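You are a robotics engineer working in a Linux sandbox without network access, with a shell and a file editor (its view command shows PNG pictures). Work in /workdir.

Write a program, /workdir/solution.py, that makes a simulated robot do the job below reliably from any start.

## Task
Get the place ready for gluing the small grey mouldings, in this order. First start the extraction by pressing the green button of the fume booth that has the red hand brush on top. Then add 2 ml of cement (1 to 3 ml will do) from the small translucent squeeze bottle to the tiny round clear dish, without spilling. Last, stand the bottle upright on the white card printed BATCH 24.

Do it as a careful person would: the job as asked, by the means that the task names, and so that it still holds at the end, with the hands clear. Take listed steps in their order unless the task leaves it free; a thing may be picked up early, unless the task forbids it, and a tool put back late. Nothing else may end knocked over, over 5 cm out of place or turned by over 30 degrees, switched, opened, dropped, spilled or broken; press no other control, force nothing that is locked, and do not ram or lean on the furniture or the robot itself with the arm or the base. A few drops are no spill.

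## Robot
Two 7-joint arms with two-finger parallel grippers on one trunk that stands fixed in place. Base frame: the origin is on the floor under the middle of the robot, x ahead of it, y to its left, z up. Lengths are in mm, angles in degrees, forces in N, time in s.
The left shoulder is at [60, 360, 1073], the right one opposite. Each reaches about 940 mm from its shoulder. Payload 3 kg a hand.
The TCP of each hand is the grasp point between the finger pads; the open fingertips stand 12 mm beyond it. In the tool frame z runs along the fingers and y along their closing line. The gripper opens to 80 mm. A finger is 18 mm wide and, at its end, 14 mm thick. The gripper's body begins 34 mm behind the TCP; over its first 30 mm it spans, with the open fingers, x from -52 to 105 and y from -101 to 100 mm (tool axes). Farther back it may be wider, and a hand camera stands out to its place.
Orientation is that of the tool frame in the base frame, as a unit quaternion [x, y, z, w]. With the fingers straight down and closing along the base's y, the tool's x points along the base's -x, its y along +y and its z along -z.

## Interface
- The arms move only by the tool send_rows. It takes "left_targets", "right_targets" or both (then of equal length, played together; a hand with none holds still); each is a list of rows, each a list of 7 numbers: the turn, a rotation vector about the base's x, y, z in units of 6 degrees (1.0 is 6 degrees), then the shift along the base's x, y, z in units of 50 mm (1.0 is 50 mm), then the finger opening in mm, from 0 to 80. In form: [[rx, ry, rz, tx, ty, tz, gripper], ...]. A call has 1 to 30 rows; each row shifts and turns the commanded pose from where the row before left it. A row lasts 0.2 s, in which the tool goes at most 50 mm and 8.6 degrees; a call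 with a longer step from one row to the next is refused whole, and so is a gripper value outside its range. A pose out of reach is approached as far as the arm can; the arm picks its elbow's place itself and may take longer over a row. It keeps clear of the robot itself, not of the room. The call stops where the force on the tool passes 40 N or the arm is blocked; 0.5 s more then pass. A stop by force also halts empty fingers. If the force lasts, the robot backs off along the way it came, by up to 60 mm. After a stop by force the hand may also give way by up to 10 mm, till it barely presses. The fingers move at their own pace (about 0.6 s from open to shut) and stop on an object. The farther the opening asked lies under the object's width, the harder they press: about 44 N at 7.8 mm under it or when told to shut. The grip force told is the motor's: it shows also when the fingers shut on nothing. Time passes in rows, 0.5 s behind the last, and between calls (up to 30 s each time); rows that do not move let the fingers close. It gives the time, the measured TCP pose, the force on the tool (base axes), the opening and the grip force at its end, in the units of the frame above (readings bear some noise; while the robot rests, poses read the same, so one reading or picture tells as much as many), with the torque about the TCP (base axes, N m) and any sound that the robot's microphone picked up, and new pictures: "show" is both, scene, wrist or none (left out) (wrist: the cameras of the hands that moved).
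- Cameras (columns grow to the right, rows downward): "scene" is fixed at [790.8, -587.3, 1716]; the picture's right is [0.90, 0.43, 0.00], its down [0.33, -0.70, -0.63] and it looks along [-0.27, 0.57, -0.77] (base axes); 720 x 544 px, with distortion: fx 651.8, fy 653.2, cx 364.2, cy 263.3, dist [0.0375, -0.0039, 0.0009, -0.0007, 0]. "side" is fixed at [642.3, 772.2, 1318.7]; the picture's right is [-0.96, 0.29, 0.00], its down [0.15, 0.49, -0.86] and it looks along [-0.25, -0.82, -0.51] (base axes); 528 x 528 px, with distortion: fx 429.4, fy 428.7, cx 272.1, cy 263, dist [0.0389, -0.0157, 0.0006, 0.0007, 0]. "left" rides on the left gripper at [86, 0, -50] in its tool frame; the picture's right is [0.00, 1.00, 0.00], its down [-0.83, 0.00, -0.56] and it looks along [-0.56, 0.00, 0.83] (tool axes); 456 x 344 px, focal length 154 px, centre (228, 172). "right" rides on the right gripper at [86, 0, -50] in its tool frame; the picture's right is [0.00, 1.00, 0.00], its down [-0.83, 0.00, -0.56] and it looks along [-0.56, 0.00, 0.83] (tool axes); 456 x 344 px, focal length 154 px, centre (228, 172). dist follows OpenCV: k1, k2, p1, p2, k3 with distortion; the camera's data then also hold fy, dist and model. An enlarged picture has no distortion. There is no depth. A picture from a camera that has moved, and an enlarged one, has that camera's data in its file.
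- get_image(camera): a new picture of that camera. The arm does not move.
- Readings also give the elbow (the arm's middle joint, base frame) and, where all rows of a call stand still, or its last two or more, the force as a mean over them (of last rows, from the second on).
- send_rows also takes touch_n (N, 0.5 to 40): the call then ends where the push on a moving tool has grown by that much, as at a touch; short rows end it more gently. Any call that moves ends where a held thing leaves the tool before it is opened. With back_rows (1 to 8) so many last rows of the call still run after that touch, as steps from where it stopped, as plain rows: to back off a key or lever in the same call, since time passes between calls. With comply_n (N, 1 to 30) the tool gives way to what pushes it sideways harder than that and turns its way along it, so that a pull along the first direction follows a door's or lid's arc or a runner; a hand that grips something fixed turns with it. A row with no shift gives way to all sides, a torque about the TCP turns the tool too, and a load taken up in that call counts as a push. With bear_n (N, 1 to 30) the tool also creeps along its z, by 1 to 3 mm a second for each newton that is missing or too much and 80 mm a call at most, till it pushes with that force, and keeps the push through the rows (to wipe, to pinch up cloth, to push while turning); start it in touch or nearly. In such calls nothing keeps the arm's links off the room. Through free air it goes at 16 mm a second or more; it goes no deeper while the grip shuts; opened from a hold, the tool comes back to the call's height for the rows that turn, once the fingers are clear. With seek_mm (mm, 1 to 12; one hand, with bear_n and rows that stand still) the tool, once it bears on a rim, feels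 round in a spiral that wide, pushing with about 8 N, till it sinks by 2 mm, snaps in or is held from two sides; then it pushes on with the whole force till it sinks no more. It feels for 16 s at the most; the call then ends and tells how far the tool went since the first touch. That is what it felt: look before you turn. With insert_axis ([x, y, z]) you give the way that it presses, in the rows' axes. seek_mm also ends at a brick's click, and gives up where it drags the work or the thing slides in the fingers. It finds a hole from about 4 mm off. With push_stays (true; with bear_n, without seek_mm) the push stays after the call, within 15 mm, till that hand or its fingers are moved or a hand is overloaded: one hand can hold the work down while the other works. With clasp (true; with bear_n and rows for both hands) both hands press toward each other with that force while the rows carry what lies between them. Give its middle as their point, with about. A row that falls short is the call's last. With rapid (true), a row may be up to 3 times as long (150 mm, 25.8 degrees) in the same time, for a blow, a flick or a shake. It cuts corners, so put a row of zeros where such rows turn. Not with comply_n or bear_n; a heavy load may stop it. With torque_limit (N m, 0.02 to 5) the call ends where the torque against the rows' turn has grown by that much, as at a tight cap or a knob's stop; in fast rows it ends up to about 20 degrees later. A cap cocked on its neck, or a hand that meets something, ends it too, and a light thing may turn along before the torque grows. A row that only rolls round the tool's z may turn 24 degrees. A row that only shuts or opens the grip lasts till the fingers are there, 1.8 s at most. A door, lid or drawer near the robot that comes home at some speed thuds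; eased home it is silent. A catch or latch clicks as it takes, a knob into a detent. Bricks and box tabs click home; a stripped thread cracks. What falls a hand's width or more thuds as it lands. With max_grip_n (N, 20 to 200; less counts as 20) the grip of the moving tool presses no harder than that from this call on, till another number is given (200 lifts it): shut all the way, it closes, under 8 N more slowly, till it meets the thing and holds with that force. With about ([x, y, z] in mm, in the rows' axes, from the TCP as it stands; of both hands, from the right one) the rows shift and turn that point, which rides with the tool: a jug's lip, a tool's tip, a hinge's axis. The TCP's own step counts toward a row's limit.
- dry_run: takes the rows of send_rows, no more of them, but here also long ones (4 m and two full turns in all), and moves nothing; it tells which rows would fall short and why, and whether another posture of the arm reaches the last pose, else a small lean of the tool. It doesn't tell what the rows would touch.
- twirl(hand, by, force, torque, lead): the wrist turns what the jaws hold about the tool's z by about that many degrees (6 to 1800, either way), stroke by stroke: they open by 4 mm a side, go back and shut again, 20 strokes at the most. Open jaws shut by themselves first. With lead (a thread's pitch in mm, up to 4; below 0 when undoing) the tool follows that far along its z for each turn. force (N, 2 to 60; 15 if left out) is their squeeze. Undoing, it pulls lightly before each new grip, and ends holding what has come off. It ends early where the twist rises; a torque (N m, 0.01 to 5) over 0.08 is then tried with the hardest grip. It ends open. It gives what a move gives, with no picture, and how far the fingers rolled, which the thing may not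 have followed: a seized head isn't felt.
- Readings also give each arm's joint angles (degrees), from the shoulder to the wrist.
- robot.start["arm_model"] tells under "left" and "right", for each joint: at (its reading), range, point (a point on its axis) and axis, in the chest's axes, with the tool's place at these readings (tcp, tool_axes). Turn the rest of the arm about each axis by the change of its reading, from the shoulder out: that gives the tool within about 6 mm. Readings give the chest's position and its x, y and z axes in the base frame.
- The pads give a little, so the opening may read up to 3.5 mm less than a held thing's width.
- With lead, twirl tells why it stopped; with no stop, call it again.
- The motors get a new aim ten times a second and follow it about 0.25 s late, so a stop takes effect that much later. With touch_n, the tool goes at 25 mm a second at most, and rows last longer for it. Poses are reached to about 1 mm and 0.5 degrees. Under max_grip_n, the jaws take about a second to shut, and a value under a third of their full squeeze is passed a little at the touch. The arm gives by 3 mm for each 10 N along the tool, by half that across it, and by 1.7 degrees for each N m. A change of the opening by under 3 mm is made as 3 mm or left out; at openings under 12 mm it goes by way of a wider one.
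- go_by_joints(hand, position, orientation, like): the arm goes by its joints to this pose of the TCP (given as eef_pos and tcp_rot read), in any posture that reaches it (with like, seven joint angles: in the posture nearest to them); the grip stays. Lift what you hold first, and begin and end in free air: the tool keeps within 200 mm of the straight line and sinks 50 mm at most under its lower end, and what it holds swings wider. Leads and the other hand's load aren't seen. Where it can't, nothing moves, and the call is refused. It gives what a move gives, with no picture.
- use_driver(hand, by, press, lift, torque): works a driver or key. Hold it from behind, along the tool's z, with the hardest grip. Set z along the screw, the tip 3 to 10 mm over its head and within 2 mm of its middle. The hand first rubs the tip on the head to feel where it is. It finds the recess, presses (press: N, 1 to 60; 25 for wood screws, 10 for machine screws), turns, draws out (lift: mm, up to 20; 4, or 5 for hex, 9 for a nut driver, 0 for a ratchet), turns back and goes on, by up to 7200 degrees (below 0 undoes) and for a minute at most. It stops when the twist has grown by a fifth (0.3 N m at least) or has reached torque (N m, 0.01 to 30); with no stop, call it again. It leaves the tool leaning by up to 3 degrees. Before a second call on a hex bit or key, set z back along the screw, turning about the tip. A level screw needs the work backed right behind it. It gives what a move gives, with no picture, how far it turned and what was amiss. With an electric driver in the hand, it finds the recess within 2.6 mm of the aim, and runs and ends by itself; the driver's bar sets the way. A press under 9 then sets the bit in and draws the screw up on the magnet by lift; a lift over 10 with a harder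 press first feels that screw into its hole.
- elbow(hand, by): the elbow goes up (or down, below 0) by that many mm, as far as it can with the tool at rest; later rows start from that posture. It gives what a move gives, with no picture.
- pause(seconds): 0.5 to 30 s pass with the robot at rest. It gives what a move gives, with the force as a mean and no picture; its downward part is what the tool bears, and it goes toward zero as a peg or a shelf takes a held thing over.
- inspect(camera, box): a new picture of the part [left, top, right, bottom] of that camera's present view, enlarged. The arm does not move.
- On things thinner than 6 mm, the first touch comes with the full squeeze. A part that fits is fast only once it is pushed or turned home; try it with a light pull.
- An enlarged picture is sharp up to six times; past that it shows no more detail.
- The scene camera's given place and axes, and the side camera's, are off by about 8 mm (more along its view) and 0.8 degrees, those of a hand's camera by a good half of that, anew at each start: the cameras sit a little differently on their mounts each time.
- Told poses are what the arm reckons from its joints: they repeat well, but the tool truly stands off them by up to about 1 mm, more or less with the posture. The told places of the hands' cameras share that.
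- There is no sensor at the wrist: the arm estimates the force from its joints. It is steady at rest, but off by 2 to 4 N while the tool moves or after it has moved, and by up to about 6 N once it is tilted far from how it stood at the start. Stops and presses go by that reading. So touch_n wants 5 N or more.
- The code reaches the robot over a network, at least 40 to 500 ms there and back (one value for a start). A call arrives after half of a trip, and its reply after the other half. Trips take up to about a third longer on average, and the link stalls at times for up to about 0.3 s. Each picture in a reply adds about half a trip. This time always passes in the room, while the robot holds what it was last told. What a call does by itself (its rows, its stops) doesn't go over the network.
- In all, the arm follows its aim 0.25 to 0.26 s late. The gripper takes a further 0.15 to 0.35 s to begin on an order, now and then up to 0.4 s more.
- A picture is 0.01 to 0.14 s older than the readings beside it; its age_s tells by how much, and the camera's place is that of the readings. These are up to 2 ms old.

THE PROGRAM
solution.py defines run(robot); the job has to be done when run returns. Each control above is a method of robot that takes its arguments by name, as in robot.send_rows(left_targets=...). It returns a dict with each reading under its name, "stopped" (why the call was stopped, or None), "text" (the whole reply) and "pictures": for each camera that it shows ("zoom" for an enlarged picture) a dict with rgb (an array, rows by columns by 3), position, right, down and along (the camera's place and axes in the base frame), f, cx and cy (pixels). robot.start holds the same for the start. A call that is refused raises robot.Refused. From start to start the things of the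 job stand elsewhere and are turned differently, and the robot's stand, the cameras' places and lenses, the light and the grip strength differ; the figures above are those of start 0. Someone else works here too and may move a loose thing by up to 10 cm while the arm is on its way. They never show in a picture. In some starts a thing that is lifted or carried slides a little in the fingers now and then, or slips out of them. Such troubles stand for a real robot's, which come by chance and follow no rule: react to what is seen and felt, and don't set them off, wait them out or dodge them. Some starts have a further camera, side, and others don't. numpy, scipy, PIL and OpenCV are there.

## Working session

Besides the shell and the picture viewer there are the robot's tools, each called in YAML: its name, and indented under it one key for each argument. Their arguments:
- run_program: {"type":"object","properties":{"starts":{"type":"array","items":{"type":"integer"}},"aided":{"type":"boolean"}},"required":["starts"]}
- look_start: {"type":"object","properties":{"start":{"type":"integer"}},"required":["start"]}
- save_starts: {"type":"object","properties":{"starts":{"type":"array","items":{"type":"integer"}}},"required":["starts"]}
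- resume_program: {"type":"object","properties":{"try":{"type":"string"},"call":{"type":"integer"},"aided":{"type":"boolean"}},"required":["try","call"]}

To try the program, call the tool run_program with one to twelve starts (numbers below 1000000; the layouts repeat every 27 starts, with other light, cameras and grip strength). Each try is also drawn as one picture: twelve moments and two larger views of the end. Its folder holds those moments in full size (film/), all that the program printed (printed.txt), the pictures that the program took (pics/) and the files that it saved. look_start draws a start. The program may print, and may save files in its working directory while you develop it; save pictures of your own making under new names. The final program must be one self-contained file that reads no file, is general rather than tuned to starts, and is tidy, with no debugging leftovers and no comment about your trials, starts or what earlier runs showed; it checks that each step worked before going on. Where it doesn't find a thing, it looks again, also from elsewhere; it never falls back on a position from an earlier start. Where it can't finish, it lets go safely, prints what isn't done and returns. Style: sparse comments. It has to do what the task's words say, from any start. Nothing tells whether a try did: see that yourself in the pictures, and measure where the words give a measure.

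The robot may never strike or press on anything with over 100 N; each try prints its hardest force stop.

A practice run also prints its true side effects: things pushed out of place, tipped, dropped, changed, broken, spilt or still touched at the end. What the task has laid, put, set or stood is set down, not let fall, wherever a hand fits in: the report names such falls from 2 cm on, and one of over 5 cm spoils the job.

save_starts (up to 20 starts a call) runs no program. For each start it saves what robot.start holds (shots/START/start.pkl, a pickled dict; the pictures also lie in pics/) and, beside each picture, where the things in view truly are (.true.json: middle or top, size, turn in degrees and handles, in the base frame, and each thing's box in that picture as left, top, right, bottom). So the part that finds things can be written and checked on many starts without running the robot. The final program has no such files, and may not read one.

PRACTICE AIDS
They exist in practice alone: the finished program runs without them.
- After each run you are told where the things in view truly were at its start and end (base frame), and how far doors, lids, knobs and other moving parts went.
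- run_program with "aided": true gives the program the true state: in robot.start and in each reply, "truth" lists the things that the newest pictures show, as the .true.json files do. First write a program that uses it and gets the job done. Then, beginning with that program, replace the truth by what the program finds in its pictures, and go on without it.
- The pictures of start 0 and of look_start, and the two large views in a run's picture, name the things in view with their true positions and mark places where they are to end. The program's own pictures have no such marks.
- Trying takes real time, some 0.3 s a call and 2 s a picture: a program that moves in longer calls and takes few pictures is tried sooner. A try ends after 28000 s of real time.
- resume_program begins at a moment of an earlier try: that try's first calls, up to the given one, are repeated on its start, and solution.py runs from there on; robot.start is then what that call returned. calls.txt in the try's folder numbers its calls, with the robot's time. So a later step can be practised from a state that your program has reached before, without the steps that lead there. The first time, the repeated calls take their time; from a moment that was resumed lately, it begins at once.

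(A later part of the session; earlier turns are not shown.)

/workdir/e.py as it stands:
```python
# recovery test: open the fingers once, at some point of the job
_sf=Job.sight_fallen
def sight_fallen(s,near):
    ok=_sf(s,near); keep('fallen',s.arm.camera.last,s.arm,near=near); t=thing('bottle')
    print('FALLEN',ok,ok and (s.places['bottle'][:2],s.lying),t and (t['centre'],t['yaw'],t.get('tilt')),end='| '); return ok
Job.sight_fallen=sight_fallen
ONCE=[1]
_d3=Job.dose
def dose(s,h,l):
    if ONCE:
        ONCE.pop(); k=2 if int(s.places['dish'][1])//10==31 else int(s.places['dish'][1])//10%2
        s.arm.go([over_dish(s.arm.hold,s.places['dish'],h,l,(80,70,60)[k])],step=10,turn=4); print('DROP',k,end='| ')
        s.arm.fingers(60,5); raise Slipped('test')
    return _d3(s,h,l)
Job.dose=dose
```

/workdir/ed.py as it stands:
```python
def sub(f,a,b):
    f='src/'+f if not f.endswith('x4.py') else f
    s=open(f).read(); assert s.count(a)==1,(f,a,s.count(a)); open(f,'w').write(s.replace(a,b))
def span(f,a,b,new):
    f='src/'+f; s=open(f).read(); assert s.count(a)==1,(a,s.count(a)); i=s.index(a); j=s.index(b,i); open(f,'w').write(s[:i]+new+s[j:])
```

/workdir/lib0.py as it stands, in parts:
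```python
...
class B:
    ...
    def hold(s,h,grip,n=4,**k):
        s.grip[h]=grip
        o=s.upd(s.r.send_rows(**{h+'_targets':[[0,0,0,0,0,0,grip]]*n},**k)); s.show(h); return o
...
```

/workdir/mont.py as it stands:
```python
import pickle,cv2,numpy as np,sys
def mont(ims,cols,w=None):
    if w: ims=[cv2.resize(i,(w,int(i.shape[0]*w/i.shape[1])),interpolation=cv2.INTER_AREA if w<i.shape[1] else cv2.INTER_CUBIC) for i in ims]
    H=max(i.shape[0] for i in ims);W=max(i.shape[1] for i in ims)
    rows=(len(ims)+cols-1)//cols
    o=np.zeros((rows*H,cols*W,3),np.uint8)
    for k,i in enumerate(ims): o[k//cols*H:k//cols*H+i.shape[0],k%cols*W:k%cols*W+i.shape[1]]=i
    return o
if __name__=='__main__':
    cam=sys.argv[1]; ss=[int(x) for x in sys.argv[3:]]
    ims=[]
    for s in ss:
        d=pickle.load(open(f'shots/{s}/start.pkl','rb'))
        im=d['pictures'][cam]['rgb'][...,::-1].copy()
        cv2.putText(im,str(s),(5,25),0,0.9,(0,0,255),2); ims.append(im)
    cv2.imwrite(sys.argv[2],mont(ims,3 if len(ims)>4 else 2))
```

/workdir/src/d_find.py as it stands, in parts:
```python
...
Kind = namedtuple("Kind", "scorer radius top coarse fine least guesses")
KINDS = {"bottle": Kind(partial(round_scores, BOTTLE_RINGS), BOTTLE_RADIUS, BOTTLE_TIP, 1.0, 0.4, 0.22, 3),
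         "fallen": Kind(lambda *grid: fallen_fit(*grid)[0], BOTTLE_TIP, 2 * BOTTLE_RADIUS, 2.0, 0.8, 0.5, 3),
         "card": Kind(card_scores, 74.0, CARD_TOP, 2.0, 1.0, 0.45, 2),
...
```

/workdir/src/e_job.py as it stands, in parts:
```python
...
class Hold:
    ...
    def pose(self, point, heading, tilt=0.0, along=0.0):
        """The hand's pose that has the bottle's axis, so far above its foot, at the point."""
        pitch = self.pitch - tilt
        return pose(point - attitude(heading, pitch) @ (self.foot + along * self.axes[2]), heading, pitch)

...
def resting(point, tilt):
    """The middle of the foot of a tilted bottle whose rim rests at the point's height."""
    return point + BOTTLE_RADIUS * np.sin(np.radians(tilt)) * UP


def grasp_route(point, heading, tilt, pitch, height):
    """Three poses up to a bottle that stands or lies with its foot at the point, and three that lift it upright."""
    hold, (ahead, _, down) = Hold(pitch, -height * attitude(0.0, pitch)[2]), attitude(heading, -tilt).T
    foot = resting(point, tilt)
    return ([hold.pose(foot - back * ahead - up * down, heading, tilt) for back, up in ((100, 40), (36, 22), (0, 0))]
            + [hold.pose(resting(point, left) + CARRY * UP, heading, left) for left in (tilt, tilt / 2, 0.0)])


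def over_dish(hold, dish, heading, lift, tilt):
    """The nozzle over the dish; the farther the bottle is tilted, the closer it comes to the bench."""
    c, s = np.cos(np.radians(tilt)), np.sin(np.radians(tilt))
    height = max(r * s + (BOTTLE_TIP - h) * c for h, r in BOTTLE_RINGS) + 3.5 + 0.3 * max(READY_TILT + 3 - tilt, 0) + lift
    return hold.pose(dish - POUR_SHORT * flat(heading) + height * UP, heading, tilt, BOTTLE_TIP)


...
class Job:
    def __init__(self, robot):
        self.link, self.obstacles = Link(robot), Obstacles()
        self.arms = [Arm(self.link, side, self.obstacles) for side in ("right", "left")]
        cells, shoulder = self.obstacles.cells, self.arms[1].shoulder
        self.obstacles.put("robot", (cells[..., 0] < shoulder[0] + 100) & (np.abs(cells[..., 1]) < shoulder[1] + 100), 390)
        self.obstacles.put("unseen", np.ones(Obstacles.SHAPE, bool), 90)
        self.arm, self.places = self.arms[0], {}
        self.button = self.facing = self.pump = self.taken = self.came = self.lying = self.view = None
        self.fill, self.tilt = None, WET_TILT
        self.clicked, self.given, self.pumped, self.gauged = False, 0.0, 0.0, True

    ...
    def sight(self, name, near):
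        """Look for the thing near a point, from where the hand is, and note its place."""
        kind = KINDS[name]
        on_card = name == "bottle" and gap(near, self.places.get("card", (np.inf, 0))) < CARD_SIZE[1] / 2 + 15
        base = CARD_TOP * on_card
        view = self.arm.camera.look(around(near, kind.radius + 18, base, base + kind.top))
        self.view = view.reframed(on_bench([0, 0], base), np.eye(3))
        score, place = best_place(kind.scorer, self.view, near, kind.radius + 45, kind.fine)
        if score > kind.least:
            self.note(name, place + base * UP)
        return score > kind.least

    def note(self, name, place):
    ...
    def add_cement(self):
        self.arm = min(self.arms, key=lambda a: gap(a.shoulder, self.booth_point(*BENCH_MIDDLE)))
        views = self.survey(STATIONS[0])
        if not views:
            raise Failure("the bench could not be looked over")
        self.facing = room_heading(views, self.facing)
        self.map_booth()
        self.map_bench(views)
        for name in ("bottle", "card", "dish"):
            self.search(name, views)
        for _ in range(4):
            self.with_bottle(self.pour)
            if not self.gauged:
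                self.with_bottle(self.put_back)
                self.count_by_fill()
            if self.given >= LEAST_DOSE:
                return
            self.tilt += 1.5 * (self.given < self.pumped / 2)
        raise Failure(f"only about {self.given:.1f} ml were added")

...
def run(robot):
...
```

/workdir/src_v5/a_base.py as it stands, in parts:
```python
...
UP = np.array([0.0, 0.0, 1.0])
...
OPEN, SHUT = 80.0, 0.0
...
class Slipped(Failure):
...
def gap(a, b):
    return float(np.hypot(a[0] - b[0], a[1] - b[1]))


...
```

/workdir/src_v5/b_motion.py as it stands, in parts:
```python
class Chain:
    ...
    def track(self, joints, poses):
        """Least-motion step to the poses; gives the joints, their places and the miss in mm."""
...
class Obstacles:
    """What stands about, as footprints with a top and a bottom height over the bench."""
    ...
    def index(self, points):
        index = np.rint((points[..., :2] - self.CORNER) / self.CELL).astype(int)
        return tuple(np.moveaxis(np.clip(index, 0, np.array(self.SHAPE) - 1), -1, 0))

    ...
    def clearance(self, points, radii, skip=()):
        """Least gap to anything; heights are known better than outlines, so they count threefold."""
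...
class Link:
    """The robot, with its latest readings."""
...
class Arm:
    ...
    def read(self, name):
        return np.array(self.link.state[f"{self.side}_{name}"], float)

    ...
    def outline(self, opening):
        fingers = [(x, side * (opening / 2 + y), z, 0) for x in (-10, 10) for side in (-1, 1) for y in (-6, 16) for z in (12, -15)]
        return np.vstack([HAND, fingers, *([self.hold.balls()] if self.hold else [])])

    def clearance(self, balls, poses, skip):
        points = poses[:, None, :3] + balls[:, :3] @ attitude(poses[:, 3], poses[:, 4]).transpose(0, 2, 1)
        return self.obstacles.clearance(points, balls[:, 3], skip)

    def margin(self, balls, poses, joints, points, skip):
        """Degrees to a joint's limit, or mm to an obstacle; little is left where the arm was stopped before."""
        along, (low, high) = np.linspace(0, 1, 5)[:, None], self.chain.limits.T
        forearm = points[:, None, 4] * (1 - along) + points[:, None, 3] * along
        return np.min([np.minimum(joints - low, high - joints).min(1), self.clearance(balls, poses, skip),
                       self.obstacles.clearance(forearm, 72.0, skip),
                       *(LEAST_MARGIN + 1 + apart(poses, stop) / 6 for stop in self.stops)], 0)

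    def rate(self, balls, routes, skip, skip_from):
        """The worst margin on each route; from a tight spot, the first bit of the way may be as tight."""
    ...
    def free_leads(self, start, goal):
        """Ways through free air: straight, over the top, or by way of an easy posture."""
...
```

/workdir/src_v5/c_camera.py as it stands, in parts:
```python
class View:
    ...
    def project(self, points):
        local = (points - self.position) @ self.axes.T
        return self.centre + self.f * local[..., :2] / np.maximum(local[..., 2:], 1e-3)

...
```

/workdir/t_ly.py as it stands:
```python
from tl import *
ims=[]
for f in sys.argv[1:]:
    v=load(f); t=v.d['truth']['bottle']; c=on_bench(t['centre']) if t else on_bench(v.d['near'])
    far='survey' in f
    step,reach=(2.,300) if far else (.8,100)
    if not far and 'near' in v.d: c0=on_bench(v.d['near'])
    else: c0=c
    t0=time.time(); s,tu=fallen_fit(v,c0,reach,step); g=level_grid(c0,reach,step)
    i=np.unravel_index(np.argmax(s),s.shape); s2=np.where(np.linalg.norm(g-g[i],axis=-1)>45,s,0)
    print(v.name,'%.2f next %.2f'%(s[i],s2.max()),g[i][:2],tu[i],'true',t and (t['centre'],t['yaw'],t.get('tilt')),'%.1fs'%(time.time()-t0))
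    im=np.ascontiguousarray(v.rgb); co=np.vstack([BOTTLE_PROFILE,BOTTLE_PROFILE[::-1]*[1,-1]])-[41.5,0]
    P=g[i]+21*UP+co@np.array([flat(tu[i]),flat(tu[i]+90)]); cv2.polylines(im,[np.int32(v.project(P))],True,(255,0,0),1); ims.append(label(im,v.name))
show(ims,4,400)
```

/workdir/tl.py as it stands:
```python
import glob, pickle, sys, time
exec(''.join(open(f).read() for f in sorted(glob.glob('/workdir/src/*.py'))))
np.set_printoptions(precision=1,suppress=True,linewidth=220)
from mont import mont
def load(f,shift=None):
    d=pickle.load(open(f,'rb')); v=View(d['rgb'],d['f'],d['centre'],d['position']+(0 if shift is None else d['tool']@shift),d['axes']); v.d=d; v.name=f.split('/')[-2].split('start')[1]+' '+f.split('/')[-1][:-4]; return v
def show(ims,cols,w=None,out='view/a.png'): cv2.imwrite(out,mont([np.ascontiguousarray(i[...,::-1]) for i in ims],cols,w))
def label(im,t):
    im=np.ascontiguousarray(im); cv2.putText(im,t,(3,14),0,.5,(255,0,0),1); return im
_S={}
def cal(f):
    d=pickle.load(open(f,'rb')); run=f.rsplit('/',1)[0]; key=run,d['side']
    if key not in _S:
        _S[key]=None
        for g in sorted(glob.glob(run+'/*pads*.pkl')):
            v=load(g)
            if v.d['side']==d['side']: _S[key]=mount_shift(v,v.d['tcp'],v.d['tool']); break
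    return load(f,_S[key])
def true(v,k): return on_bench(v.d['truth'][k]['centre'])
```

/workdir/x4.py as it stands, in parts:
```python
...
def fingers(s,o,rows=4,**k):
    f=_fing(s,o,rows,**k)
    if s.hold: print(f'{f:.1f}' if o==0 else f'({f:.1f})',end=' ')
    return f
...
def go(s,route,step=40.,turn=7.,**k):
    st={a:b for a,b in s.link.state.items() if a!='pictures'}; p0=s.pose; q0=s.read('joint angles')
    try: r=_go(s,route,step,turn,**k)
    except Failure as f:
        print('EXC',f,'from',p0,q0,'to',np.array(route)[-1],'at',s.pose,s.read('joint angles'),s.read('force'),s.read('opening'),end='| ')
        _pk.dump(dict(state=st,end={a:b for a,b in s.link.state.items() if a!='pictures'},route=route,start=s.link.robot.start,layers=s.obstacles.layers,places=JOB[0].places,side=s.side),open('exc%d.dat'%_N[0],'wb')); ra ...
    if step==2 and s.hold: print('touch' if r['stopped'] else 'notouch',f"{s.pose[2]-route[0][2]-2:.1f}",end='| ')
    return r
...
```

run_program:
  starts: [164,155,169]
  aided: true

```text
start 164: the program ran to its end; ended at 112 s after 77 calls; force stops 0; side effects: glue bottle tipped; picture: runs/062_start164/film.png
truly, at the start (base frame, mm): green start button of the left fume booth middle [844.0, -213.0, 898.0], slid to -0.0 (shut 0.0, open 4.0); squeeze bottle of plastic cement middle [562.0, 254.0, 791.0], turned 68.0 degrees; clear cement dish middle [473.0, 316.0, 753.0], turned -9.0 degrees; batch card middle [364.0, 299.0, 751.0], turned 97.0 degrees; sheet of paper with paint spots middle [908.0, 405.0, 1060.0], its own corners [[854.0, 456.0, 1060.0], [862.0, 347.0, 1060.0], [962.0, 354.0, 1060.0], [954.0, 463.0, 1060.0]], 100% lying open; plain-headed moulding middle [650.0, 277.0, 754.0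], turned -65.0 degrees; small moulding middle [674.0, 333.0, 752.0], turned -40.0 degrees; cone peg middle [620.0, 222.0, 752.0], turned 10.0 degrees; cone peg middle [586.0, 204.0, 752.0], turned 150.0 degrees; cone peg middle [602.0, 201.0, 752.0], turned 160.0 degrees; cone peg middle [632.0, 208.0, 752.0], turned -120.0 degrees; cone peg middle [630.0, 192.0, 752.0], turned 110.0 degrees; cone peg middle [586.0, 173.0, 752.0], turned 70.0 degrees; cone peg middle [609.0, 163.0, 752.0], turned -140.0 degrees; beige tray of sorted mouldings middle [667.0, -641.0, 759.0], turned -96.0 degrees; cone peg middle [682.0, 127.0, 752.0], turned 50.0 degrees
truly, at the end (base frame, mm): green start button of the left fume booth middle [844.0, -213.0, 898.0], slid to -0.0 (shut 0.0, open 4.0); squeeze bottle of plastic cement middle [500.0, 354.0, 771.0], turned -28.0 degrees; clear cement dish middle [473.0, 316.0, 753.0], turned -9.0 degrees; batch card middle [364.0, 299.0, 751.0], turned 97.0 degrees
truly, parts that move: green start button of the left fume booth slides from 0 (shut) to 4 (open) mm: -0 at the start, -0 to 3.7 on the way, -0 at the end; red stop button of the left fume booth slides from 0 (shut) to 4 (open) mm: -0 at the start, -0 to -0 on the way, -0 at the end; fan speed knob of the left fume booth turns from 0 (shut) to 120 (open) degrees: 0 at the start, 0 to 0 on the way, 0 at the end
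survey| 40 b 0.41 e1.7 | 44 c 0.76 e1.5 | 49 d 0.63 e1.3 | 54 b 0.35 e2.4 | FILL 24.05| .20.1 j+0.7 .....74 d 0.66 e0.9 | DROP 2| (0.1) survey| 96 b NO 0.20 e279.7 d27| 98 b NO 0.14 e40.2 d14| 100 b NO 0.15 e153.1 d50| FALLEN True (array([519.1, 390.3]), np.float64(242.5)) ([500.0, 354.0, 771.0], -28.0, 90)| NOWAY| Not done: adding the cement, standing the bottle on the card; no safe way for the arm was found.

start 155: the program ran to its end; ended at 272 s after 144 calls; force stops 0; side effects: glue bottle tipped; spilled 24 ml or g; something was spilt; picture: runs/062_start155/film.png
truly, at the start (base frame, mm): green start button of the left fume booth middle [844.0, -213.0, 898.0], slid to -0.0 (shut 0.0, open 4.0); squeeze bottle of plastic cement middle [527.0, 436.0, 791.0], turned 30.0 degrees; clear cement dish middle [713.0, 93.0, 753.0], turned -2.0 degrees; batch card middle [300.0, 258.0, 751.0], turned 168.0 degrees; red stop button of the left fume booth middle [844.0, -219.0, 985.0], slid to -0.0 (shut 0.0, open 4.0); small moulding middle [661.0, 351.0, 752.0], turned -90.0 degrees; plain-headed moulding middle [650.0, 277.0, 754.0], turned -65.0 degrees; cone peg middle [606.0, 220.0, 752.0], turned -70.0 degrees; cone peg middle [586.0, 204.0, 752.0], turned 150.0 degrees; small moulding middle [674.0, 333.0, 752.0], turned -40.0 degrees; cone peg middle [620.0, 222.0, 752.0], turned 10.0 degrees; cone peg middle [602.0, 201.0, 752.0], turned 160.0 degrees; cone peg middle [632.0, 208.0, 752.0], turned -120.0 degrees; cone peg middle [594.0, 188.0, 752.0], turned -30.0 degrees; cone peg middle [615.0, 195.0, 752.0], turned -10.0 degrees; cone peg middle [586.0, 173.0, 752.0], turned 70.0 degrees
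truly, at the end (base frame, mm): green start button of the left fume booth middle [844.0, -213.0, 898.0], slid to -0.0 (shut 0.0, open 4.0); squeeze bottle of plastic cement middle [694.0, 74.0, 772.0], turned -75.0 degrees; clear cement dish middle [715.0, 96.0, 753.0], turned -4.0 degrees; batch card middle [300.0, 258.0, 751.0], turned 168.0 degrees
truly, parts that move: green start button of the left fume booth slides from 0 (shut) to 4 (open) mm: -0 at the start, -0 to 3.8 on the way, -0 at the end; red stop button of the left fume booth slides from 0 (shut) to 4 (open) mm: -0 at the start, -0 to -0 on the way, -0 at the end; fan speed knob of the left fume booth turns from 0 (shut) to 120 (open) degrees: 0 at the start, 0 to 0 on the way, 0 at the end; thumb key of the lighter slides from 0 (shut) to 5 (open) mm: -0 at the start, -0 to -0 on the way, -0 at the end
survey| 46 b 0.37 e1.8 | 51 c 0.73 e0.8 | 59 d 0.79 e2.0 | 69 b 0.33 e1.8 | FILL 24.6| .18.6 ............101 d 0.77 e1.6 | DROP 1| (0.0) survey| 130 b NO 0.17 e246.7 d50| 133 b NO 0.15 e442.0 d33| 139 b NO 0.15 e98.0 d54| FALLEN False False ([693.0, 74.0, 772.0], -75.0, 112)| FALLEN False False ([694.0, 74.0, 772.0], -75.0, 112)| FALLEN False False ([694.0, 74.0, 772.0], -75.0, 112)| survey| 176 b NO 0.21 e458.7 d25| 179 b NO 0.18 e287.9 d44| 188 b NO 0.12 e129.0 d21| FALLEN False False ([694.0, 74.0, 772.0], -75.0, 112)| FALLEN False False ([694.0, 74.0, 772.0], -75.0, 112)| FALLEN False False ([694.0, 74.0, 772.0], -75.0, 112)| survey| 231 b NO 0.19 e326.7 d25| 235 b NO 0.09 e553.7 d37| 238 b NO 0.19 e346.9 d27| FALLEN False False ([694.0, 74.0, 772.0], -75.0, 112)| FALLEN False False ([694.0, 74.0, 772.0], -75.0, 112)| FALLEN False False ([694.0, 74.0, 772.0], -75.0, 112)| Not done: adding the cement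, standing the bottle on the card; the bottle was not found.

start 169: the program ran to its end; ended at 137 s after 78 calls; force stops 0; side effects: glue bottle tipped; picture: runs/062_start169/film.png
truly, at the start (base frame, mm): green start button of the left fume booth middle [411.0, -783.0, 898.0], slid to -0.0 (shut 0.0, open 4.0); squeeze bottle of plastic cement middle [536.0, -177.0, 791.0], turned -142.0 degrees; clear cement dish middle [388.0, -242.0, 753.0], turned 122.0 degrees; batch card middle [482.0, 11.0, 751.0], turned 17.0 degrees; red stop button of the left fume booth middle [407.0, -787.0, 985.0], slid to -0.0 (shut 0.0, open 4.0); black-headed moulding middle [393.0, -516.0, 754.0], turned -175.0 degrees; black-headed moulding middle [425.0, -548.0, 754.0], turned -105.0 degrees; black-headed moulding middle [410.0, -548.0, 754.0], turned -125.0 degrees; black-headed moulding middle [394.0, -495.0, 754.0], turned 125.0 degrees; black-headed moulding middle [389.0, -537.0, 754.0], turned 35.0 degrees; black-headed moulding middle [441.0, -557.0, 754.0], turned -15.0 degrees; black-headed moulding middle [390.0, -478.0, 754.0], turned 65.0 degrees; black-headed moulding middle [465.0, -559.0, 754.0], turned -75.0 degrees; black-headed moulding middle [385.0, -462.0, 754.0], turned 155.0 degrees; black-headed moulding middle [477.0, -491.0, 754.0], turned -5.0 degrees; black-headed moulding middle [465.0, -470.0, 754.0], turned 115.0 degrees
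truly, at the end (base frame, mm): green start button of the left fume booth middle [411.0, -783.0, 898.0], slid to -0.0 (shut 0.0, open 4.0); squeeze bottle of plastic cement middle [366.0, -204.0, 771.0], turned -150.0 degrees; clear cement dish middle [388.0, -242.0, 753.0], turned 122.0 degrees; batch card middle [482.0, 11.0, 751.0], turned 17.0 degrees; red stop button of the left fume booth middle [407.0, -787.0, 985.0], slid to -0.0 (shut 0.0, open 4.0)
truly, parts that move: green start button of the left fume booth slides from 0 (shut) to 4 (open) mm: -0 at the start, -0 to 4 on the way, -0 at the end; red stop button of the left fume booth slides from 0 (shut) to 4 (open) mm: -0 at the start, -0 to -0 on the way, -0 at the end; fan speed knob of the left fume booth turns from 0 (shut) to 120 (open) degrees: 0 at the start, 0 to 0 on the way, 0 at the end
survey| 48 b 0.63 e0.7 | 53 c 0.72 e1.2 | 59 d 0.81 e0.5 | 66 b 0.42 e0.7 | FILL 24.0| .18.8 ......88 d 0.78 e0.3 | DROP 1| (0.1) survey| 115 b NO 0.12 e190.1 d35| 117 b NO 0.18 e182.4 d28| 122 b NO 0.15 e378.0 d36| FALLEN True (array([ 344.1, -166.5]), np.float64(300.0)) ([366.0, -204.0, 771.0], -150.0, 90)| NOWAY| Not done: adding the cement, standing the bottle on the card; there is no room for the hand.
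```

```bash
cd /workdir && cat > t_nw4.py <<'EOF'
from tl import *
d=pickle.load(open(sys.argv[1],'rb'))
class R: start=d['start']
link=Link(R); link.state.update(d['state']); o=Obstacles(); o.layers=d['layers']; arm=Arm(link,d['side'],o)
print(arm.pose,arm.read('joint angles')); balls=arm.outline(OPEN)
for plan in np.array(d['plans']):
    print(plan[2],{n:arm.clearance(balls,plan,[m for m in o.layers if m!=n]).round(0) for n in o.layers if arm.clearance(balls,plan,[m for m in o.layers if m!=n]).min()<15})
    for t in (-360,0,360):
        p=plan+[0,0,0,t,0]
        if abs(p[0,3]-arm.pose[3])>270: continue
        for k in (1,3,4,5,6):
            routes=np.array([[*l,*p[:k]] for l in arm.free_leads(arm.pose,p[0])]); print(t,k,arm.rate(balls,routes,('bottle',),4),end=' ')
        print()
EOF
python t_nw4.py runs/062_start164/noway.dat;python t_nw4.py runs/062_start169/noway.dat
```

```text
[ 562.2  391.7  923.7 -179.9   11.7] [  5.7  10.4  -9.3 126.8   1.4  54.7  -4.5]
[501.6 356.6 771.  242.5 -24. ] {'bottle': array([70., 35.,  0.,  9.,  0., 12.])}
-360 1 [ 0.4 -0.1 -0.3 -0.5] -360 3 [-1.8 -0.1 -0.3 -0.5] -360 4 [-1.8 -0.1 -0.3 -0.5] -360 5 [-1.8 -0.1 -0.3 -0.5] -360 6 [-1.8 -0.1 -0.3 -0.5] 
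[500.2 353.9 771.  242.5 -27. ] {'bottle': array([72., 39.,  0., 11., 13., 12.])}
-360 1 [-4.7 -2.1 -2.1 -2.1] -360 3 [-4.7 -2.1 -2.1 -2.1] -360 4 [-4.7 -2.1 -2.1 -2.1] -360 5 [-4.7 -2.1 -2.1 -2.1] -360 6 [-4.7 -2.1 -2.1 -2.1] 
[ 344.4 -114.4  927.   -90.    12.2] [-88.   16.3 130.3 152.6 -28.   50.5 -25.3]
[ 363.1 -199.4  771.   300.   -24. ] {'unseen': array([119.,  75.,  18.,  74.,  72., -22.]), 'clutter': array([282.,  90.,   8.,  42., 105.,  48.]), 'bottle': array([70., 33.,  0.,  9.,  0., 13.])}
-360 1 [10.4 12.7 15.4 15.1] -360 3 [8.5 8.5 8.5 8.5] -360 4 [8.5 8.5 8.5 8.5] -360 5 [8.5 8.5 8.5 8.5] -360 6 [-6.6 -6.6 -6.6 -6.6] 
[ 364.6 -202.   771.   300.   -27. ] {'unseen': array([122.,  75.,  17.,  74.,  73., -12.]), 'clutter': array([281.,  89.,   7.,  41., 112.,  67.]), 'bottle': array([72., 36.,  0., 11., 13., 13.])}
-360 1 [10.4 12.5 15.6 15.9] -360 3 [6.7 6.7 6.7 6.7] -360 4 [6.7 6.7 6.7 6.7] -360 5 [6.7 6.7 6.7 6.7] -360 6 [-11.7 -11.7 -11.7 -11.7] 
```

```bash
cd /workdir && cat >> t_nw4.py <<'EOF'
p=np.array(d['plans'])[0][0]-[0,0,0,360,0]; j=arm.read('joint angles')[None]
for s in np.linspace(0,1,12):
    now=(arm.pose+s*(p-arm.pose))[None]; j,pts,miss=arm.chain.track(j,now); print(now[0],j[0],miss,arm.margin(balls,now,j,pts,()))
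print(arm.chain.limits.T)
EOF
python t_nw4.py runs/062_start164/noway.dat | tail -14
```

```text
[ 562.2  391.7  923.7 -179.9   11.7] [  5.8  10.4  -9.3 126.9   1.2  54.6  -4.2] [0.] [47.1]
[ 555.   385.3  918.9 -174.2    8.5] [  6.4   8.3  -9.4 131.2   2.3  49.1   1.1] [0.] [42.8]
[ 547.8  378.9  914.1 -168.5    5.2] [  7.1   6.3  -9.5 135.4   2.7  43.5   7.1] [0.] [38.6]
[ 540.6  372.4  909.3 -162.9    2. ] [  8.    4.7  -9.5 139.4   2.1  37.9  14. ] [0.] [34.6]
[ 533.4  366.   904.5 -157.2   -1.3] [  9.    3.3  -9.6 143.2   0.1  32.4  22.2] [0.] [30.8]
[ 526.2  359.6  899.7 -151.5   -4.5] [ 10.1   2.2  -9.8 146.5  -3.9  27.4  32.2] [0.] [27.5]
[ 519.1  353.2  895.  -145.8   -7.8] [ 11.    1.6 -10.1 149.3 -10.7  23.2  44.8] [0.1] [24.7]
[ 511.9  346.8  890.2 -140.2  -11. ] [ 11.8   1.2 -10.5 151.3 -20.5  20.4  59.9] [0.1] [22.7]
[ 504.7  340.3  885.4 -134.5  -14.3] [ 12.6   1.2 -11.  152.3 -31.9  19.6  76.7] [0.] [21.7]
[ 497.5  333.9  880.6 -128.8  -17.5] [ 13.7   1.3 -10.9 152.5 -42.2  20.8  93. ] [0.1] [21.5]
[ 490.3  327.5  875.8 -123.2  -20.8] [ 15.1   1.6 -10.3 152.3 -49.6  23.8 107. ] [0.1] [12.]
[ 483.1  321.1  871.  -117.5  -24. ] [ 16.7   2.1  -9.3 151.9 -53.7  27.9 118.6] [0.] [0.4]
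[[-164.  -99. -164.    6. -164.  -33. -209.]
 [ 164.   99.  164.  174.  164.  179.  119.]]
```

```bash
cd /workdir && python - <<'EOF'
from ed import *
sub('e_job.py','and three that lift it upright."""','and two that lift it."""')
sub('e_job.py','for left in (tilt, tilt / 2, 0.0)]','for left in (tilt, tilt / 2)]')
s=open('e.py').read()
s=s[:s.index('ONCE=')]+'''ONCE=[1]
_d3=Job.dose
def dose(s,h,l):
    if ONCE and int(s.places['dish'][0])<450:
        ONCE.pop()
        s.arm.go([over_dish(s.arm.hold,s.places['dish'],h,l,70)],step=10,turn=4); print('DROP',end='| ')
        s.arm.fingers(60,5); raise Slipped('test')
    return _d3(s,h,l)
Job.dose=dose
_lo=Job.lower
def lower(s,p,h,t):
    if ONCE and s.given:
        ONCE.pop()
        s.arm.go([s.arm.hold.pose(resting(p,a)+6*UP,h,a) for a in (30,60)],step=10,turn=4); print('DROP',end='| ')
        s.arm.fingers(60,5); raise Slipped('test')
    return _lo(s,p,h,t)
Job.lower=lower
'''
open('e.py','w').write(s)
EOF
python build.py dev.py x4.py e.py
```

```text
(no output)
```

run_program:
  starts: [169,162,167]
  aided: true

```text
start 169: the program ran to its end; ended at 288 s after 175 calls; force stops 0; side effects: none; picture: runs/063_start169/film.png
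truly, at the start (base frame, mm): green start button of the left fume booth middle [411.0, -783.0, 898.0], slid to -0.0 (shut 0.0, open 4.0); squeeze bottle of plastic cement middle [536.0, -177.0, 791.0], turned -142.0 degrees; clear cement dish middle [388.0, -242.0, 753.0], turned 122.0 degrees; batch card middle [482.0, 11.0, 751.0], turned 17.0 degrees; red stop button of the left fume booth middle [407.0, -787.0, 985.0], slid to -0.0 (shut 0.0, open 4.0); black-headed moulding middle [393.0, -516.0, 754.0], turned -175.0 degrees; black-headed moulding middle [425.0, -548.0, 754.0], turned -105.0 degrees; black-headed moulding middle [410.0, -548.0, 754.0], turned -125.0 degrees; black-headed moulding middle [394.0, -495.0, 754.0], turned 125.0 degrees; black-headed moulding middle [389.0, -537.0, 754.0], turned 35.0 degrees; black-headed moulding middle [441.0, -557.0, 754.0], turned -15.0 degrees; black-headed moulding middle [390.0, -478.0, 754.0], turned 65.0 degrees; black-headed moulding middle [465.0, -559.0, 754.0], turned -75.0 degrees; black-headed moulding middle [385.0, -462.0, 754.0], turned 155.0 degrees; black-headed moulding middle [477.0, -491.0, 754.0], turned -5.0 degrees; black-headed moulding middle [465.0, -470.0, 754.0], turned 115.0 degrees
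truly, at the end (base frame, mm): green start button of the left fume booth middle [411.0, -783.0, 898.0], slid to -0.0 (shut 0.0, open 4.0); squeeze bottle of plastic cement middle [483.0, 12.0, 794.0], turned 124.0 degrees; clear cement dish middle [388.0, -242.0, 753.0], turned 122.0 degrees; batch card middle [482.0, 11.0, 751.0], turned 17.0 degrees; red stop button of the left fume booth middle [407.0, -787.0, 985.0], slid to -0.0 (shut 0.0, open 4.0)
truly, parts that move: green start button of the left fume booth slides from 0 (shut) to 4 (open) mm: -0 at the start, -0 to 4 on the way, -0 at the end; red stop button of the left fume booth slides from 0 (shut) to 4 (open) mm: -0 at the start, -0 to -0 on the way, -0 at the end; fan speed knob of the left fume booth turns from 0 (shut) to 120 (open) degrees: 0 at the start, 0 to 0 on the way, 0 at the end
survey| 49 b 0.60 e0.5 | 54 c 0.71 e1.6 | 60 d 0.81 e0.9 | 67 b 0.44 e0.5 | FILL 23.8| .18.8 j+0.2 .....88 d 0.78 e0.4 | DROP| (0.1) survey| 115 b NO 0.18 e180.9 d28| 117 b NO 0.17 e191.5 d35| 122 b NO 0.17 e273.4 d67| FALLEN True (array([ 346. , -168.8]), np.float64(300.0)) ([366.0, -203.0, 771.0], -150.0, 90)| .18.2 ....153 d 0.57 e1.2 | 
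DOSE h-60 l0 L None| (15.1) 18.0 (11.8) .>17.7 (11.6) .>17.6 (11.5) .>17.5 (11.4) .>18.1 given 1.65/1.65| .......touch 0.2| .218 b 0.48 e0.7 | 223 b 0.48 e0.5 | FILL None| 225 b 0.37 e1.0 | .17.9 .....h18.5 p66 [-52.2  -0.3  23.9]|ASIDE| touch 4.4| h3.6 p66 [-55.6  -0.1  24.8]|251 b 0.45 e1.1 | 253 b 0.35 e3.0 | h3.0 p66 [-35.4  -1.6  14.1]|17.7 ..264 c 0.64 e0.6 | ..touch 0.4| .277 b 0.40 e0.8 | 282 b 0.41 e0.8 | FILL 22.9| byfill 1.14| Done: the extraction is on, about 1.7 ml were added, and the bottle stands on the card.

start 162: the program ran to its end; ended at 202 s after 131 calls; force stops 0; side effects: glue bottle tipped; picture: runs/063_start162/film.png
truly, at the start (base frame, mm): green start button of the left fume booth middle [844.0, -213.0, 898.0], slid to -0.0 (shut 0.0, open 4.0); squeeze bottle of plastic cement middle [516.0, 381.0, 791.0], turned 38.0 degrees; clear cement dish middle [544.0, 109.0, 753.0], turned -112.0 degrees; batch card middle [329.0, 236.0, 751.0], turned -166.0 degrees; red stop button of the left fume booth middle [844.0, -219.0, 985.0], slid to -0.0 (shut 0.0, open 4.0); big blue parts bin middle [639.0, -307.0, 790.0], turned -95.0 degrees; fan speed knob of the left fume booth middle [841.0, -219.0, 820.0], turned to 0.0 degrees (shut 0.0, open 120.0); black-headed moulding middle [654.0, -55.0, 754.0], turned 80.0 degrees; black-headed moulding middle [642.0, -37.0, 754.0], turned -130.0 degrees; black-headed moulding middle [688.0, -37.0, 754.0], turned -60.0 degrees; black-headed moulding middle [706.0, -32.0, 754.0], turned 30.0 degrees; black-headed moulding middle [628.0, -21.0, 754.0], turned 170.0 degrees; black-headed moulding middle [613.0, -12.0, 754.0], turned 110.0 degrees; black-headed moulding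 middle [724.0, -17.0, 754.0], turned -30.0 degrees; black-headed moulding middle [599.0, -4.0, 754.0], turned -160.0 degrees; white stirring stick middle [829.0, -227.0, 753.0], turned 28.0 degrees
truly, at the end (base frame, mm): green start button of the left fume booth middle [844.0, -213.0, 898.0], slid to -0.0 (shut 0.0, open 4.0); squeeze bottle of plastic cement middle [538.0, 215.0, 771.0], turned 136.0 degrees; clear cement dish middle [544.0, 109.0, 753.0], turned -112.0 degrees; batch card middle [329.0, 236.0, 751.0], turned -166.0 degrees
truly, parts that move: green start button of the left fume booth slides from 0 (shut) to 4 (open) mm: -0 at the start, -0 to 3.7 on the way, -0 at the end; red stop button of the left fume booth slides from 0 (shut) to 4 (open) mm: -0 at the start, -0 to -0 on the way, -0 at the end; fan speed knob of the left fume booth turns from 0 (shut) to 120 (open) degrees: 0 at the start, 0 to 0 on the way, 0 at the end
survey| 40 b 0.38 e2.5 | 45 c 0.69 e1.7 | 51 d 0.81 e2.2 | 54 b 0.41 e1.0 | FILL 22.75| .18.5 .j+0.1 j+0.3 .....77 d 0.75 e1.5 | 
DOSE h210 l4 L 3.4| (7.7) 19.1 (12.4) .>19.0 L None| (12.2) .>19.3 L 4.9| (11.9) .>19.0 L 5.4| (12.3) .>19.1 L 5.3| (12.3) h6.4 p61 [-29.6  -0.3  23.5]|19.2 given 1.18/1.32| h11.8 p56 [-27.8  -0.3  28.7]|ASIDE| DROP| (0.0) survey| 156 b NO 0.19 e298.4 d20| 158 b NO 0.19 e289.2 d27| 161 b 0.24 e92.4 d10| 164 b NO 0.20 e57.8 d37| survey| 178 b NO 0.16 e256.6 d22| 182 b NO 0.19 e302.1 d30| 185 b NO 0.15 e261.1 d17| FALLEN True (array([568.3, 246.3]), np.float64(225.0)) ([538.0, 215.0, 771.0], 136.0, 90)| NOWAY| Not done: adding the cement, standing the bottle on the card; no safe way for the arm was found.
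197 b NO 0.12 e17.7 d35| byfill 1.18|

start 167: the program ran to its end; ended at 255 s after 147 calls; force stops 0; side effects: none; picture: runs/063_start167/film.png
truly, at the start (base frame, mm): green start button of the left fume booth middle [844.0, -213.0, 898.0], slid to -0.0 (shut 0.0, open 4.0); squeeze bottle of plastic cement middle [568.0, 270.0, 791.0], turned -58.0 degrees; clear cement dish middle [638.0, 97.0, 753.0], turned -171.0 degrees; batch card middle [450.0, 183.0, 751.0], turned 156.0 degrees; sheet of paper with paint spots middle [908.0, 405.0, 1060.0], its own corners [[854.0, 456.0, 1060.0], [862.0, 346.0, 1060.0], [962.0, 353.0, 1060.0], [954.0, 463.0, 1060.0]], 100% lying open; plain-headed moulding middle [650.0, 277.0, 754.0], turned -65.0 degrees; small moulding middle [661.0, 351.0, 752.0], turned -90.0 degrees; small moulding middle [674.0, 333.0, 752.0], turned -40.0 degrees; cone peg middle [606.0, 220.0, 752.0], turned -70.0 degrees; cone peg middle [620.0, 221.0, 752.0], turned 10.0 degrees; cone peg middle [632.0, 208.0, 752.0], turned -120.0 degrees; cone peg middle [586.0, 204.0, 752.0], turned 150.0 degrees; cone peg middle [602.0, 201.0, 752.0], turned 160.0 degrees; cone peg middle [615.0, 195.0, 752.0], turned -10.0 degrees; cone peg middle [630.0, 192.0, 752.0], turned 110.0 degrees; cone peg middle [594.0, 187.0, 752.0], turned -30.0 degrees
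truly, at the end (base frame, mm): green start button of the left fume booth middle [844.0, -213.0, 898.0], slid to -0.0 (shut 0.0, open 4.0); squeeze bottle of plastic cement middle [448.0, 181.0, 794.0], turned 19.0 degrees; clear cement dish middle [638.0, 97.0, 753.0], turned -171.0 degrees; batch card middle [449.0, 182.0, 751.0], turned 156.0 degrees
truly, parts that move: green start button of the left fume booth slides from 0 (shut) to 4 (open) mm: -0 at the start, -0 to 3.8 on the way, -0 at the end; red stop button of the left fume booth slides from 0 (shut) to 4 (open) mm: -0 at the start, -0 to -0 on the way, -0 at the end; fan speed knob of the left fume booth turns from 0 (shut) to 120 (open) degrees: 0 at the start, 0 to 0 on the way, 0 at the end
survey| 48 b 0.41 e1.2 | 52 c 0.72 e0.8 | 59 d 0.76 e1.4 | 65 b 0.40 e0.6 | FILL 24.35| .17.5 ......87 d 0.80 e0.7 | 
DOSE h0 l0 L 5.5| (9.6) 17.2 (11.6) .>17.2 L None| (12.3) .>16.8 L None| (12.2) .>16.8 L 7.0| (12.1) .>17.0 L 7.5| (11.6) .>16.9 L 8.0| given 1.55/1.20| h2.6 p69 [-35.6   0.3  13.3]|......171 c 0.65 e1.4 | ..DROP| (0.1) survey| 201 b NO 0.14 e379.5 d19| 204 b NO 0.17 e352.6 d35| 206 b NO 0.14 e370.1 d55| FALLEN True (array([443.4, 188.2]), np.float64(117.5)) ([425.0, 224.0, 773.0], 27.0, 90)| h3.2 p66 [-36.5  -0.5  13.5]|17.7 j+0.6 ..232 c 0.57 e1.8 | ..touch 0.0| .245 b 0.35 e0.3 | 251 b 0.35 e0.4 | FILL 23.5| byfill 1.08| Done: the extraction is on, about 1.6 ml were added, and the bottle stands on the card.
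```

```bash
cd /workdir && cat runs/0{45,46,47,48,49,5?,6?}_*/printed.txt | grep -oE "[0-9]+ [bcd] (NO )?0\.[0-9]+" | python -c "
import sys,collections
D=collections.defaultdict(list)
for l in sys.stdin:
    p=l.split(); D[p[1],'NO' in p].append(float(p[-1]))
for k,v in sorted(D.items()): v=sorted(v); print(k,len(v),v[-14:] if k[1] else v[:22])
"; python - <<'EOF'
import subprocess,glob
print(subprocess.run("cd /workdir; sed -i 's/(2.,300) if far else (.8,100)/(2.,300) if far else (.8,108)/; s/-\\[41.5,0\\]//' t_ly.py; python t_ly.py "+' '.join(sorted(glob.glob('/workdir/runs/06[123]_*/*fallen.pkl')))+" | cut -c1-62",shell=True,capture_output=True,text=True).stdout)
EOF
```

```text
('b', False) 439 [0.24, 0.25, 0.26, 0.26, 0.28, 0.28, 0.28, 0.29, 0.29, 0.29, 0.29, 0.3, 0.3, 0.3, 0.3, 0.3, 0.3, 0.3, 0.3, 0.3, 0.3, 0.31]
('b', True) 40 [0.18, 0.18, 0.18, 0.19, 0.19, 0.19, 0.19, 0.19, 0.19, 0.19, 0.2, 0.2, 0.2, 0.21]
('c', False) 158 [0.46, 0.48, 0.51, 0.52, 0.52, 0.53, 0.54, 0.54, 0.54, 0.55, 0.56, 0.56, 0.56, 0.56, 0.57, 0.57, 0.57, 0.57, 0.57, 0.57, 0.57, 0.58]
('d', False) 181 [0.28, 0.28, 0.3, 0.33, 0.35, 0.36, 0.37, 0.38, 0.4, 0.41, 0.42, 0.44, 0.45, 0.45, 0.45, 0.46, 0.47, 0.47, 0.48, 0.49, 0.5, 0.51]
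156 17_fallen 0.64 next 0.44 [551.3 328.6] 107.5 true ([538.0,
159 20_fallen 0.60 next 0.45 [747.1 241.2] 77.5 true ([756.0, 
161 22_fallen 0.62 next 0.43 [659.2  71.8] 225.0 true ([630.0,
164 20_fallen 0.73 next 0.47 [496.4 386. ] 255.0 true ([485.0,
155 26_fallen 0.40 next 0.37 [817.1 358.1] 282.5 true ([693.0,
155 27_fallen 0.41 next 0.36 [633.5  27.3] 302.5 true ([694.0,
155 28_fallen 0.45 next 0.44 [595.1 499.7] 100.0 true ([694.0,
155 34_fallen 0.47 next 0.38 [594.3 502.5] 100.0 true ([694.0,
155 35_fallen 0.35 next 0.32 [684.3 372.9] 125.0 true ([694.0,
155 36_fallen 0.35 next 0.32 [679.1 -31.1] 142.5 true ([694.0,
155 43_fallen 0.40 next 0.36 [816.7 358.1] 282.5 true ([694.0,
155 44_fallen 0.39 next 0.38 [573.9 699.3] 267.5 true ([694.0,
155 45_fallen 0.43 next 0.36 [575.9 511.7] 2.5 true ([694.0, 7
164 20_fallen 0.67 next 0.47 [519.1 390.3] 242.5 true ([500.0,
169 20_fallen 0.70 next 0.49 [ 344.1 -166.5] 300.0 true ([366.
162 39_fallen 0.69 next 0.42 [568.3 246.3] 225.0 true ([538.0,
167 41_fallen 0.69 next 0.42 [443.4 188.2] 117.5 true ([425.0,
169 20_fallen 0.77 next 0.49 [ 346.  -168.8] 300.0 true ([366.
```

```bash
cd /workdir && sed -i 's/2.0, 0.8, 0.5, 3)/2.0, 0.8, 0.53, 3)/' src/d_find.py && cat > t_low.py <<'EOF'
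from tl import *
rows=[]
for f in glob.glob('runs/0[456]?_*/*_bottle.pkl')+glob.glob('runs/0[456]?_*/*_card.pkl')+glob.glob('runs/0[456]?_*/*_dish.pkl'):
    if int(f[5:8])<45: continue
    d=pickle.load(open(f,'rb'))
    if 'score' in d: rows.append((f.split('_')[-1][:-4],d['score'],f))
ims=[]
for k,lo,n in (('bottle',.205,8),('card',0,4),('dish',0,4)):
    for _,s,f in sorted(r for r in rows if r[0]==k and r[1]>lo)[:n]:
        v=load(f); im=np.ascontiguousarray(v.rgb); p=v.project(v.d['place']); cv2.circle(im,(int(p[0]),int(p[1])),4,(255,0,0),2); ims.append(label(im,f[5:9]+v.name+' %.2f'%s))
show(ims,4,380)
EOF
python t_low.py
```

```text
(no output)
```

View /workdir/view/a.png

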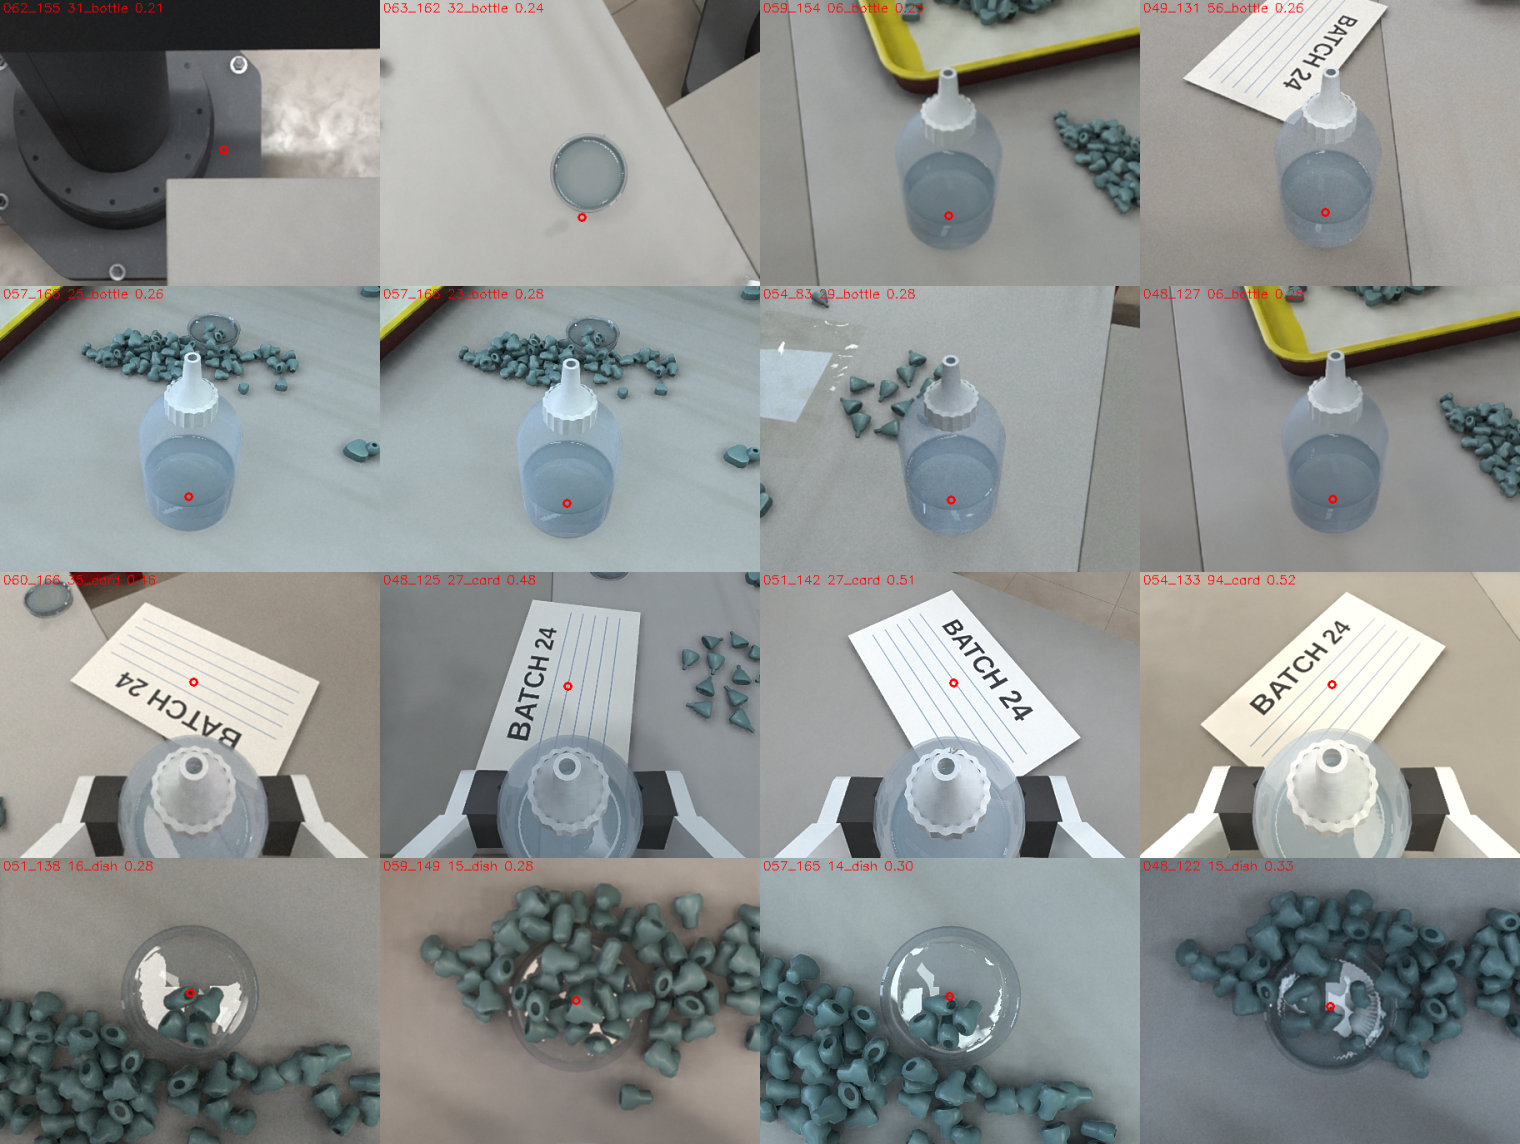

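```bash
cd /workdir && python - <<'EOF'
from ed import *
sub('e_job.py','''        if score > kind.least:
            self.note(name, place + base * UP)
        return score > kind.least
''','''        # Less is asked of a thing that shows up just where it was before.
        found = score > kind.least * (0.7 if gap(place, self.places[name]) < 4 else 1.0)
        if found:
            self.note(name, place + base * UP)
        return found
''')
sub('e_job.py','''gap(near, self.places.get("card", (np.inf, 0)))''','''gap(near, self.places["card"])''')
sub('e_job.py','''self.arm, self.places = self.arms[0], {}''','''self.arm, self.places = self.arms[0], dict.fromkeys(("bottle", "card", "dish"), np.full(3, np.inf))''')
sub('e_job.py','''        for name in ("bottle", "card", "dish"):
''','''        for name in self.places:
''')
sub('d_find.py','1.0, 0.4, 0.22, 3)','1.0, 0.4, 0.26, 3)')
EOF
grep -oE "[0-9]+ [bcd] (NO )?0\.[0-9]+ (\[[^]]*\]|e[0-9.]+) d[0-9]+" runs/0{2,3,4,5,60}*/printed.txt | awk '{d=substr($NF,2); if (d>14) print}' | cut -c6- | sed 's/printed.txt//' | head -40
```

```text
020_start55/:102 d NO 0.12 e51.5 d53
020_start55/:110 d NO 0.13 e143.4 d8
020_start55/:113 d NO 0.16 e210.6 d60
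020_start55/:115 d NO 0.12 e286.7 d38
020_start55/:118 d NO 0.13 e370.4 d17
020_start55/:127 d NO 0.14 e534.6 d29
020_start55/:129 d NO 0.12 e489.4 d36
020_start55/:137 d NO 0.16 e129.4 d15
020_start55/:157 d NO 0.14 e225.0 d8
020_start68/:55 d NO 0.16 e366.7 d6
023_start77/:75 b 0.43 e1.0 d17
027_start83/:219 c 0.57 e16.9 d17
027_start83/:223 c 0.57 e17.6 d16
027_start83/:226 c 0.55 e17.0 d17
027_start83/:230 c 0.55 e17.6 d16
027_start83/:234 c 0.56 e17.1 d15
028_start110/:203 b NO 0.11 e30.7 d30
028_start110/:219 b NO 0.15 e457.7 d20
028_start110/:223 b NO 0.18 e149.6 d23
028_start110/:229 b NO 0.11 e471.4 d29
028_start110/:246 b NO 0.16 e286.1 d38
028_start110/:250 b NO 0.21 e208.2 d27
028_start110/:253 b NO 0.19 e256.9 d29
028_start110/:274 b NO 0.19 e268.6 d25
028_start110/:276 b NO 0.17 e260.9 d17
028_start110/:280 b NO 0.10 e141.1 d40
048_start122/:190 b 0.29 e1.3 d19
048_start126/:170 b 0.37 e0.5 d17
048_start127/:58 d 0.73 e1.0 d8
048_start127/:206 b 0.38 e1.3 d18
049_start134/:190 b NO 0.07 e49.2 d63
050_start134/:52 d 0.80 e1.9 d6
058_start145/:49 d 0.70 [784.5 321.1] d9
060_start157/:179 b 0.36 [318.2 336.3] d6
060_start161/:205 b 0.36 [463.2 402.1] d17
060_start164/:43 c 0.76 [362.8 298.2] d7
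060_start166/:98 b 0.34 [562.  177.2] d9
```

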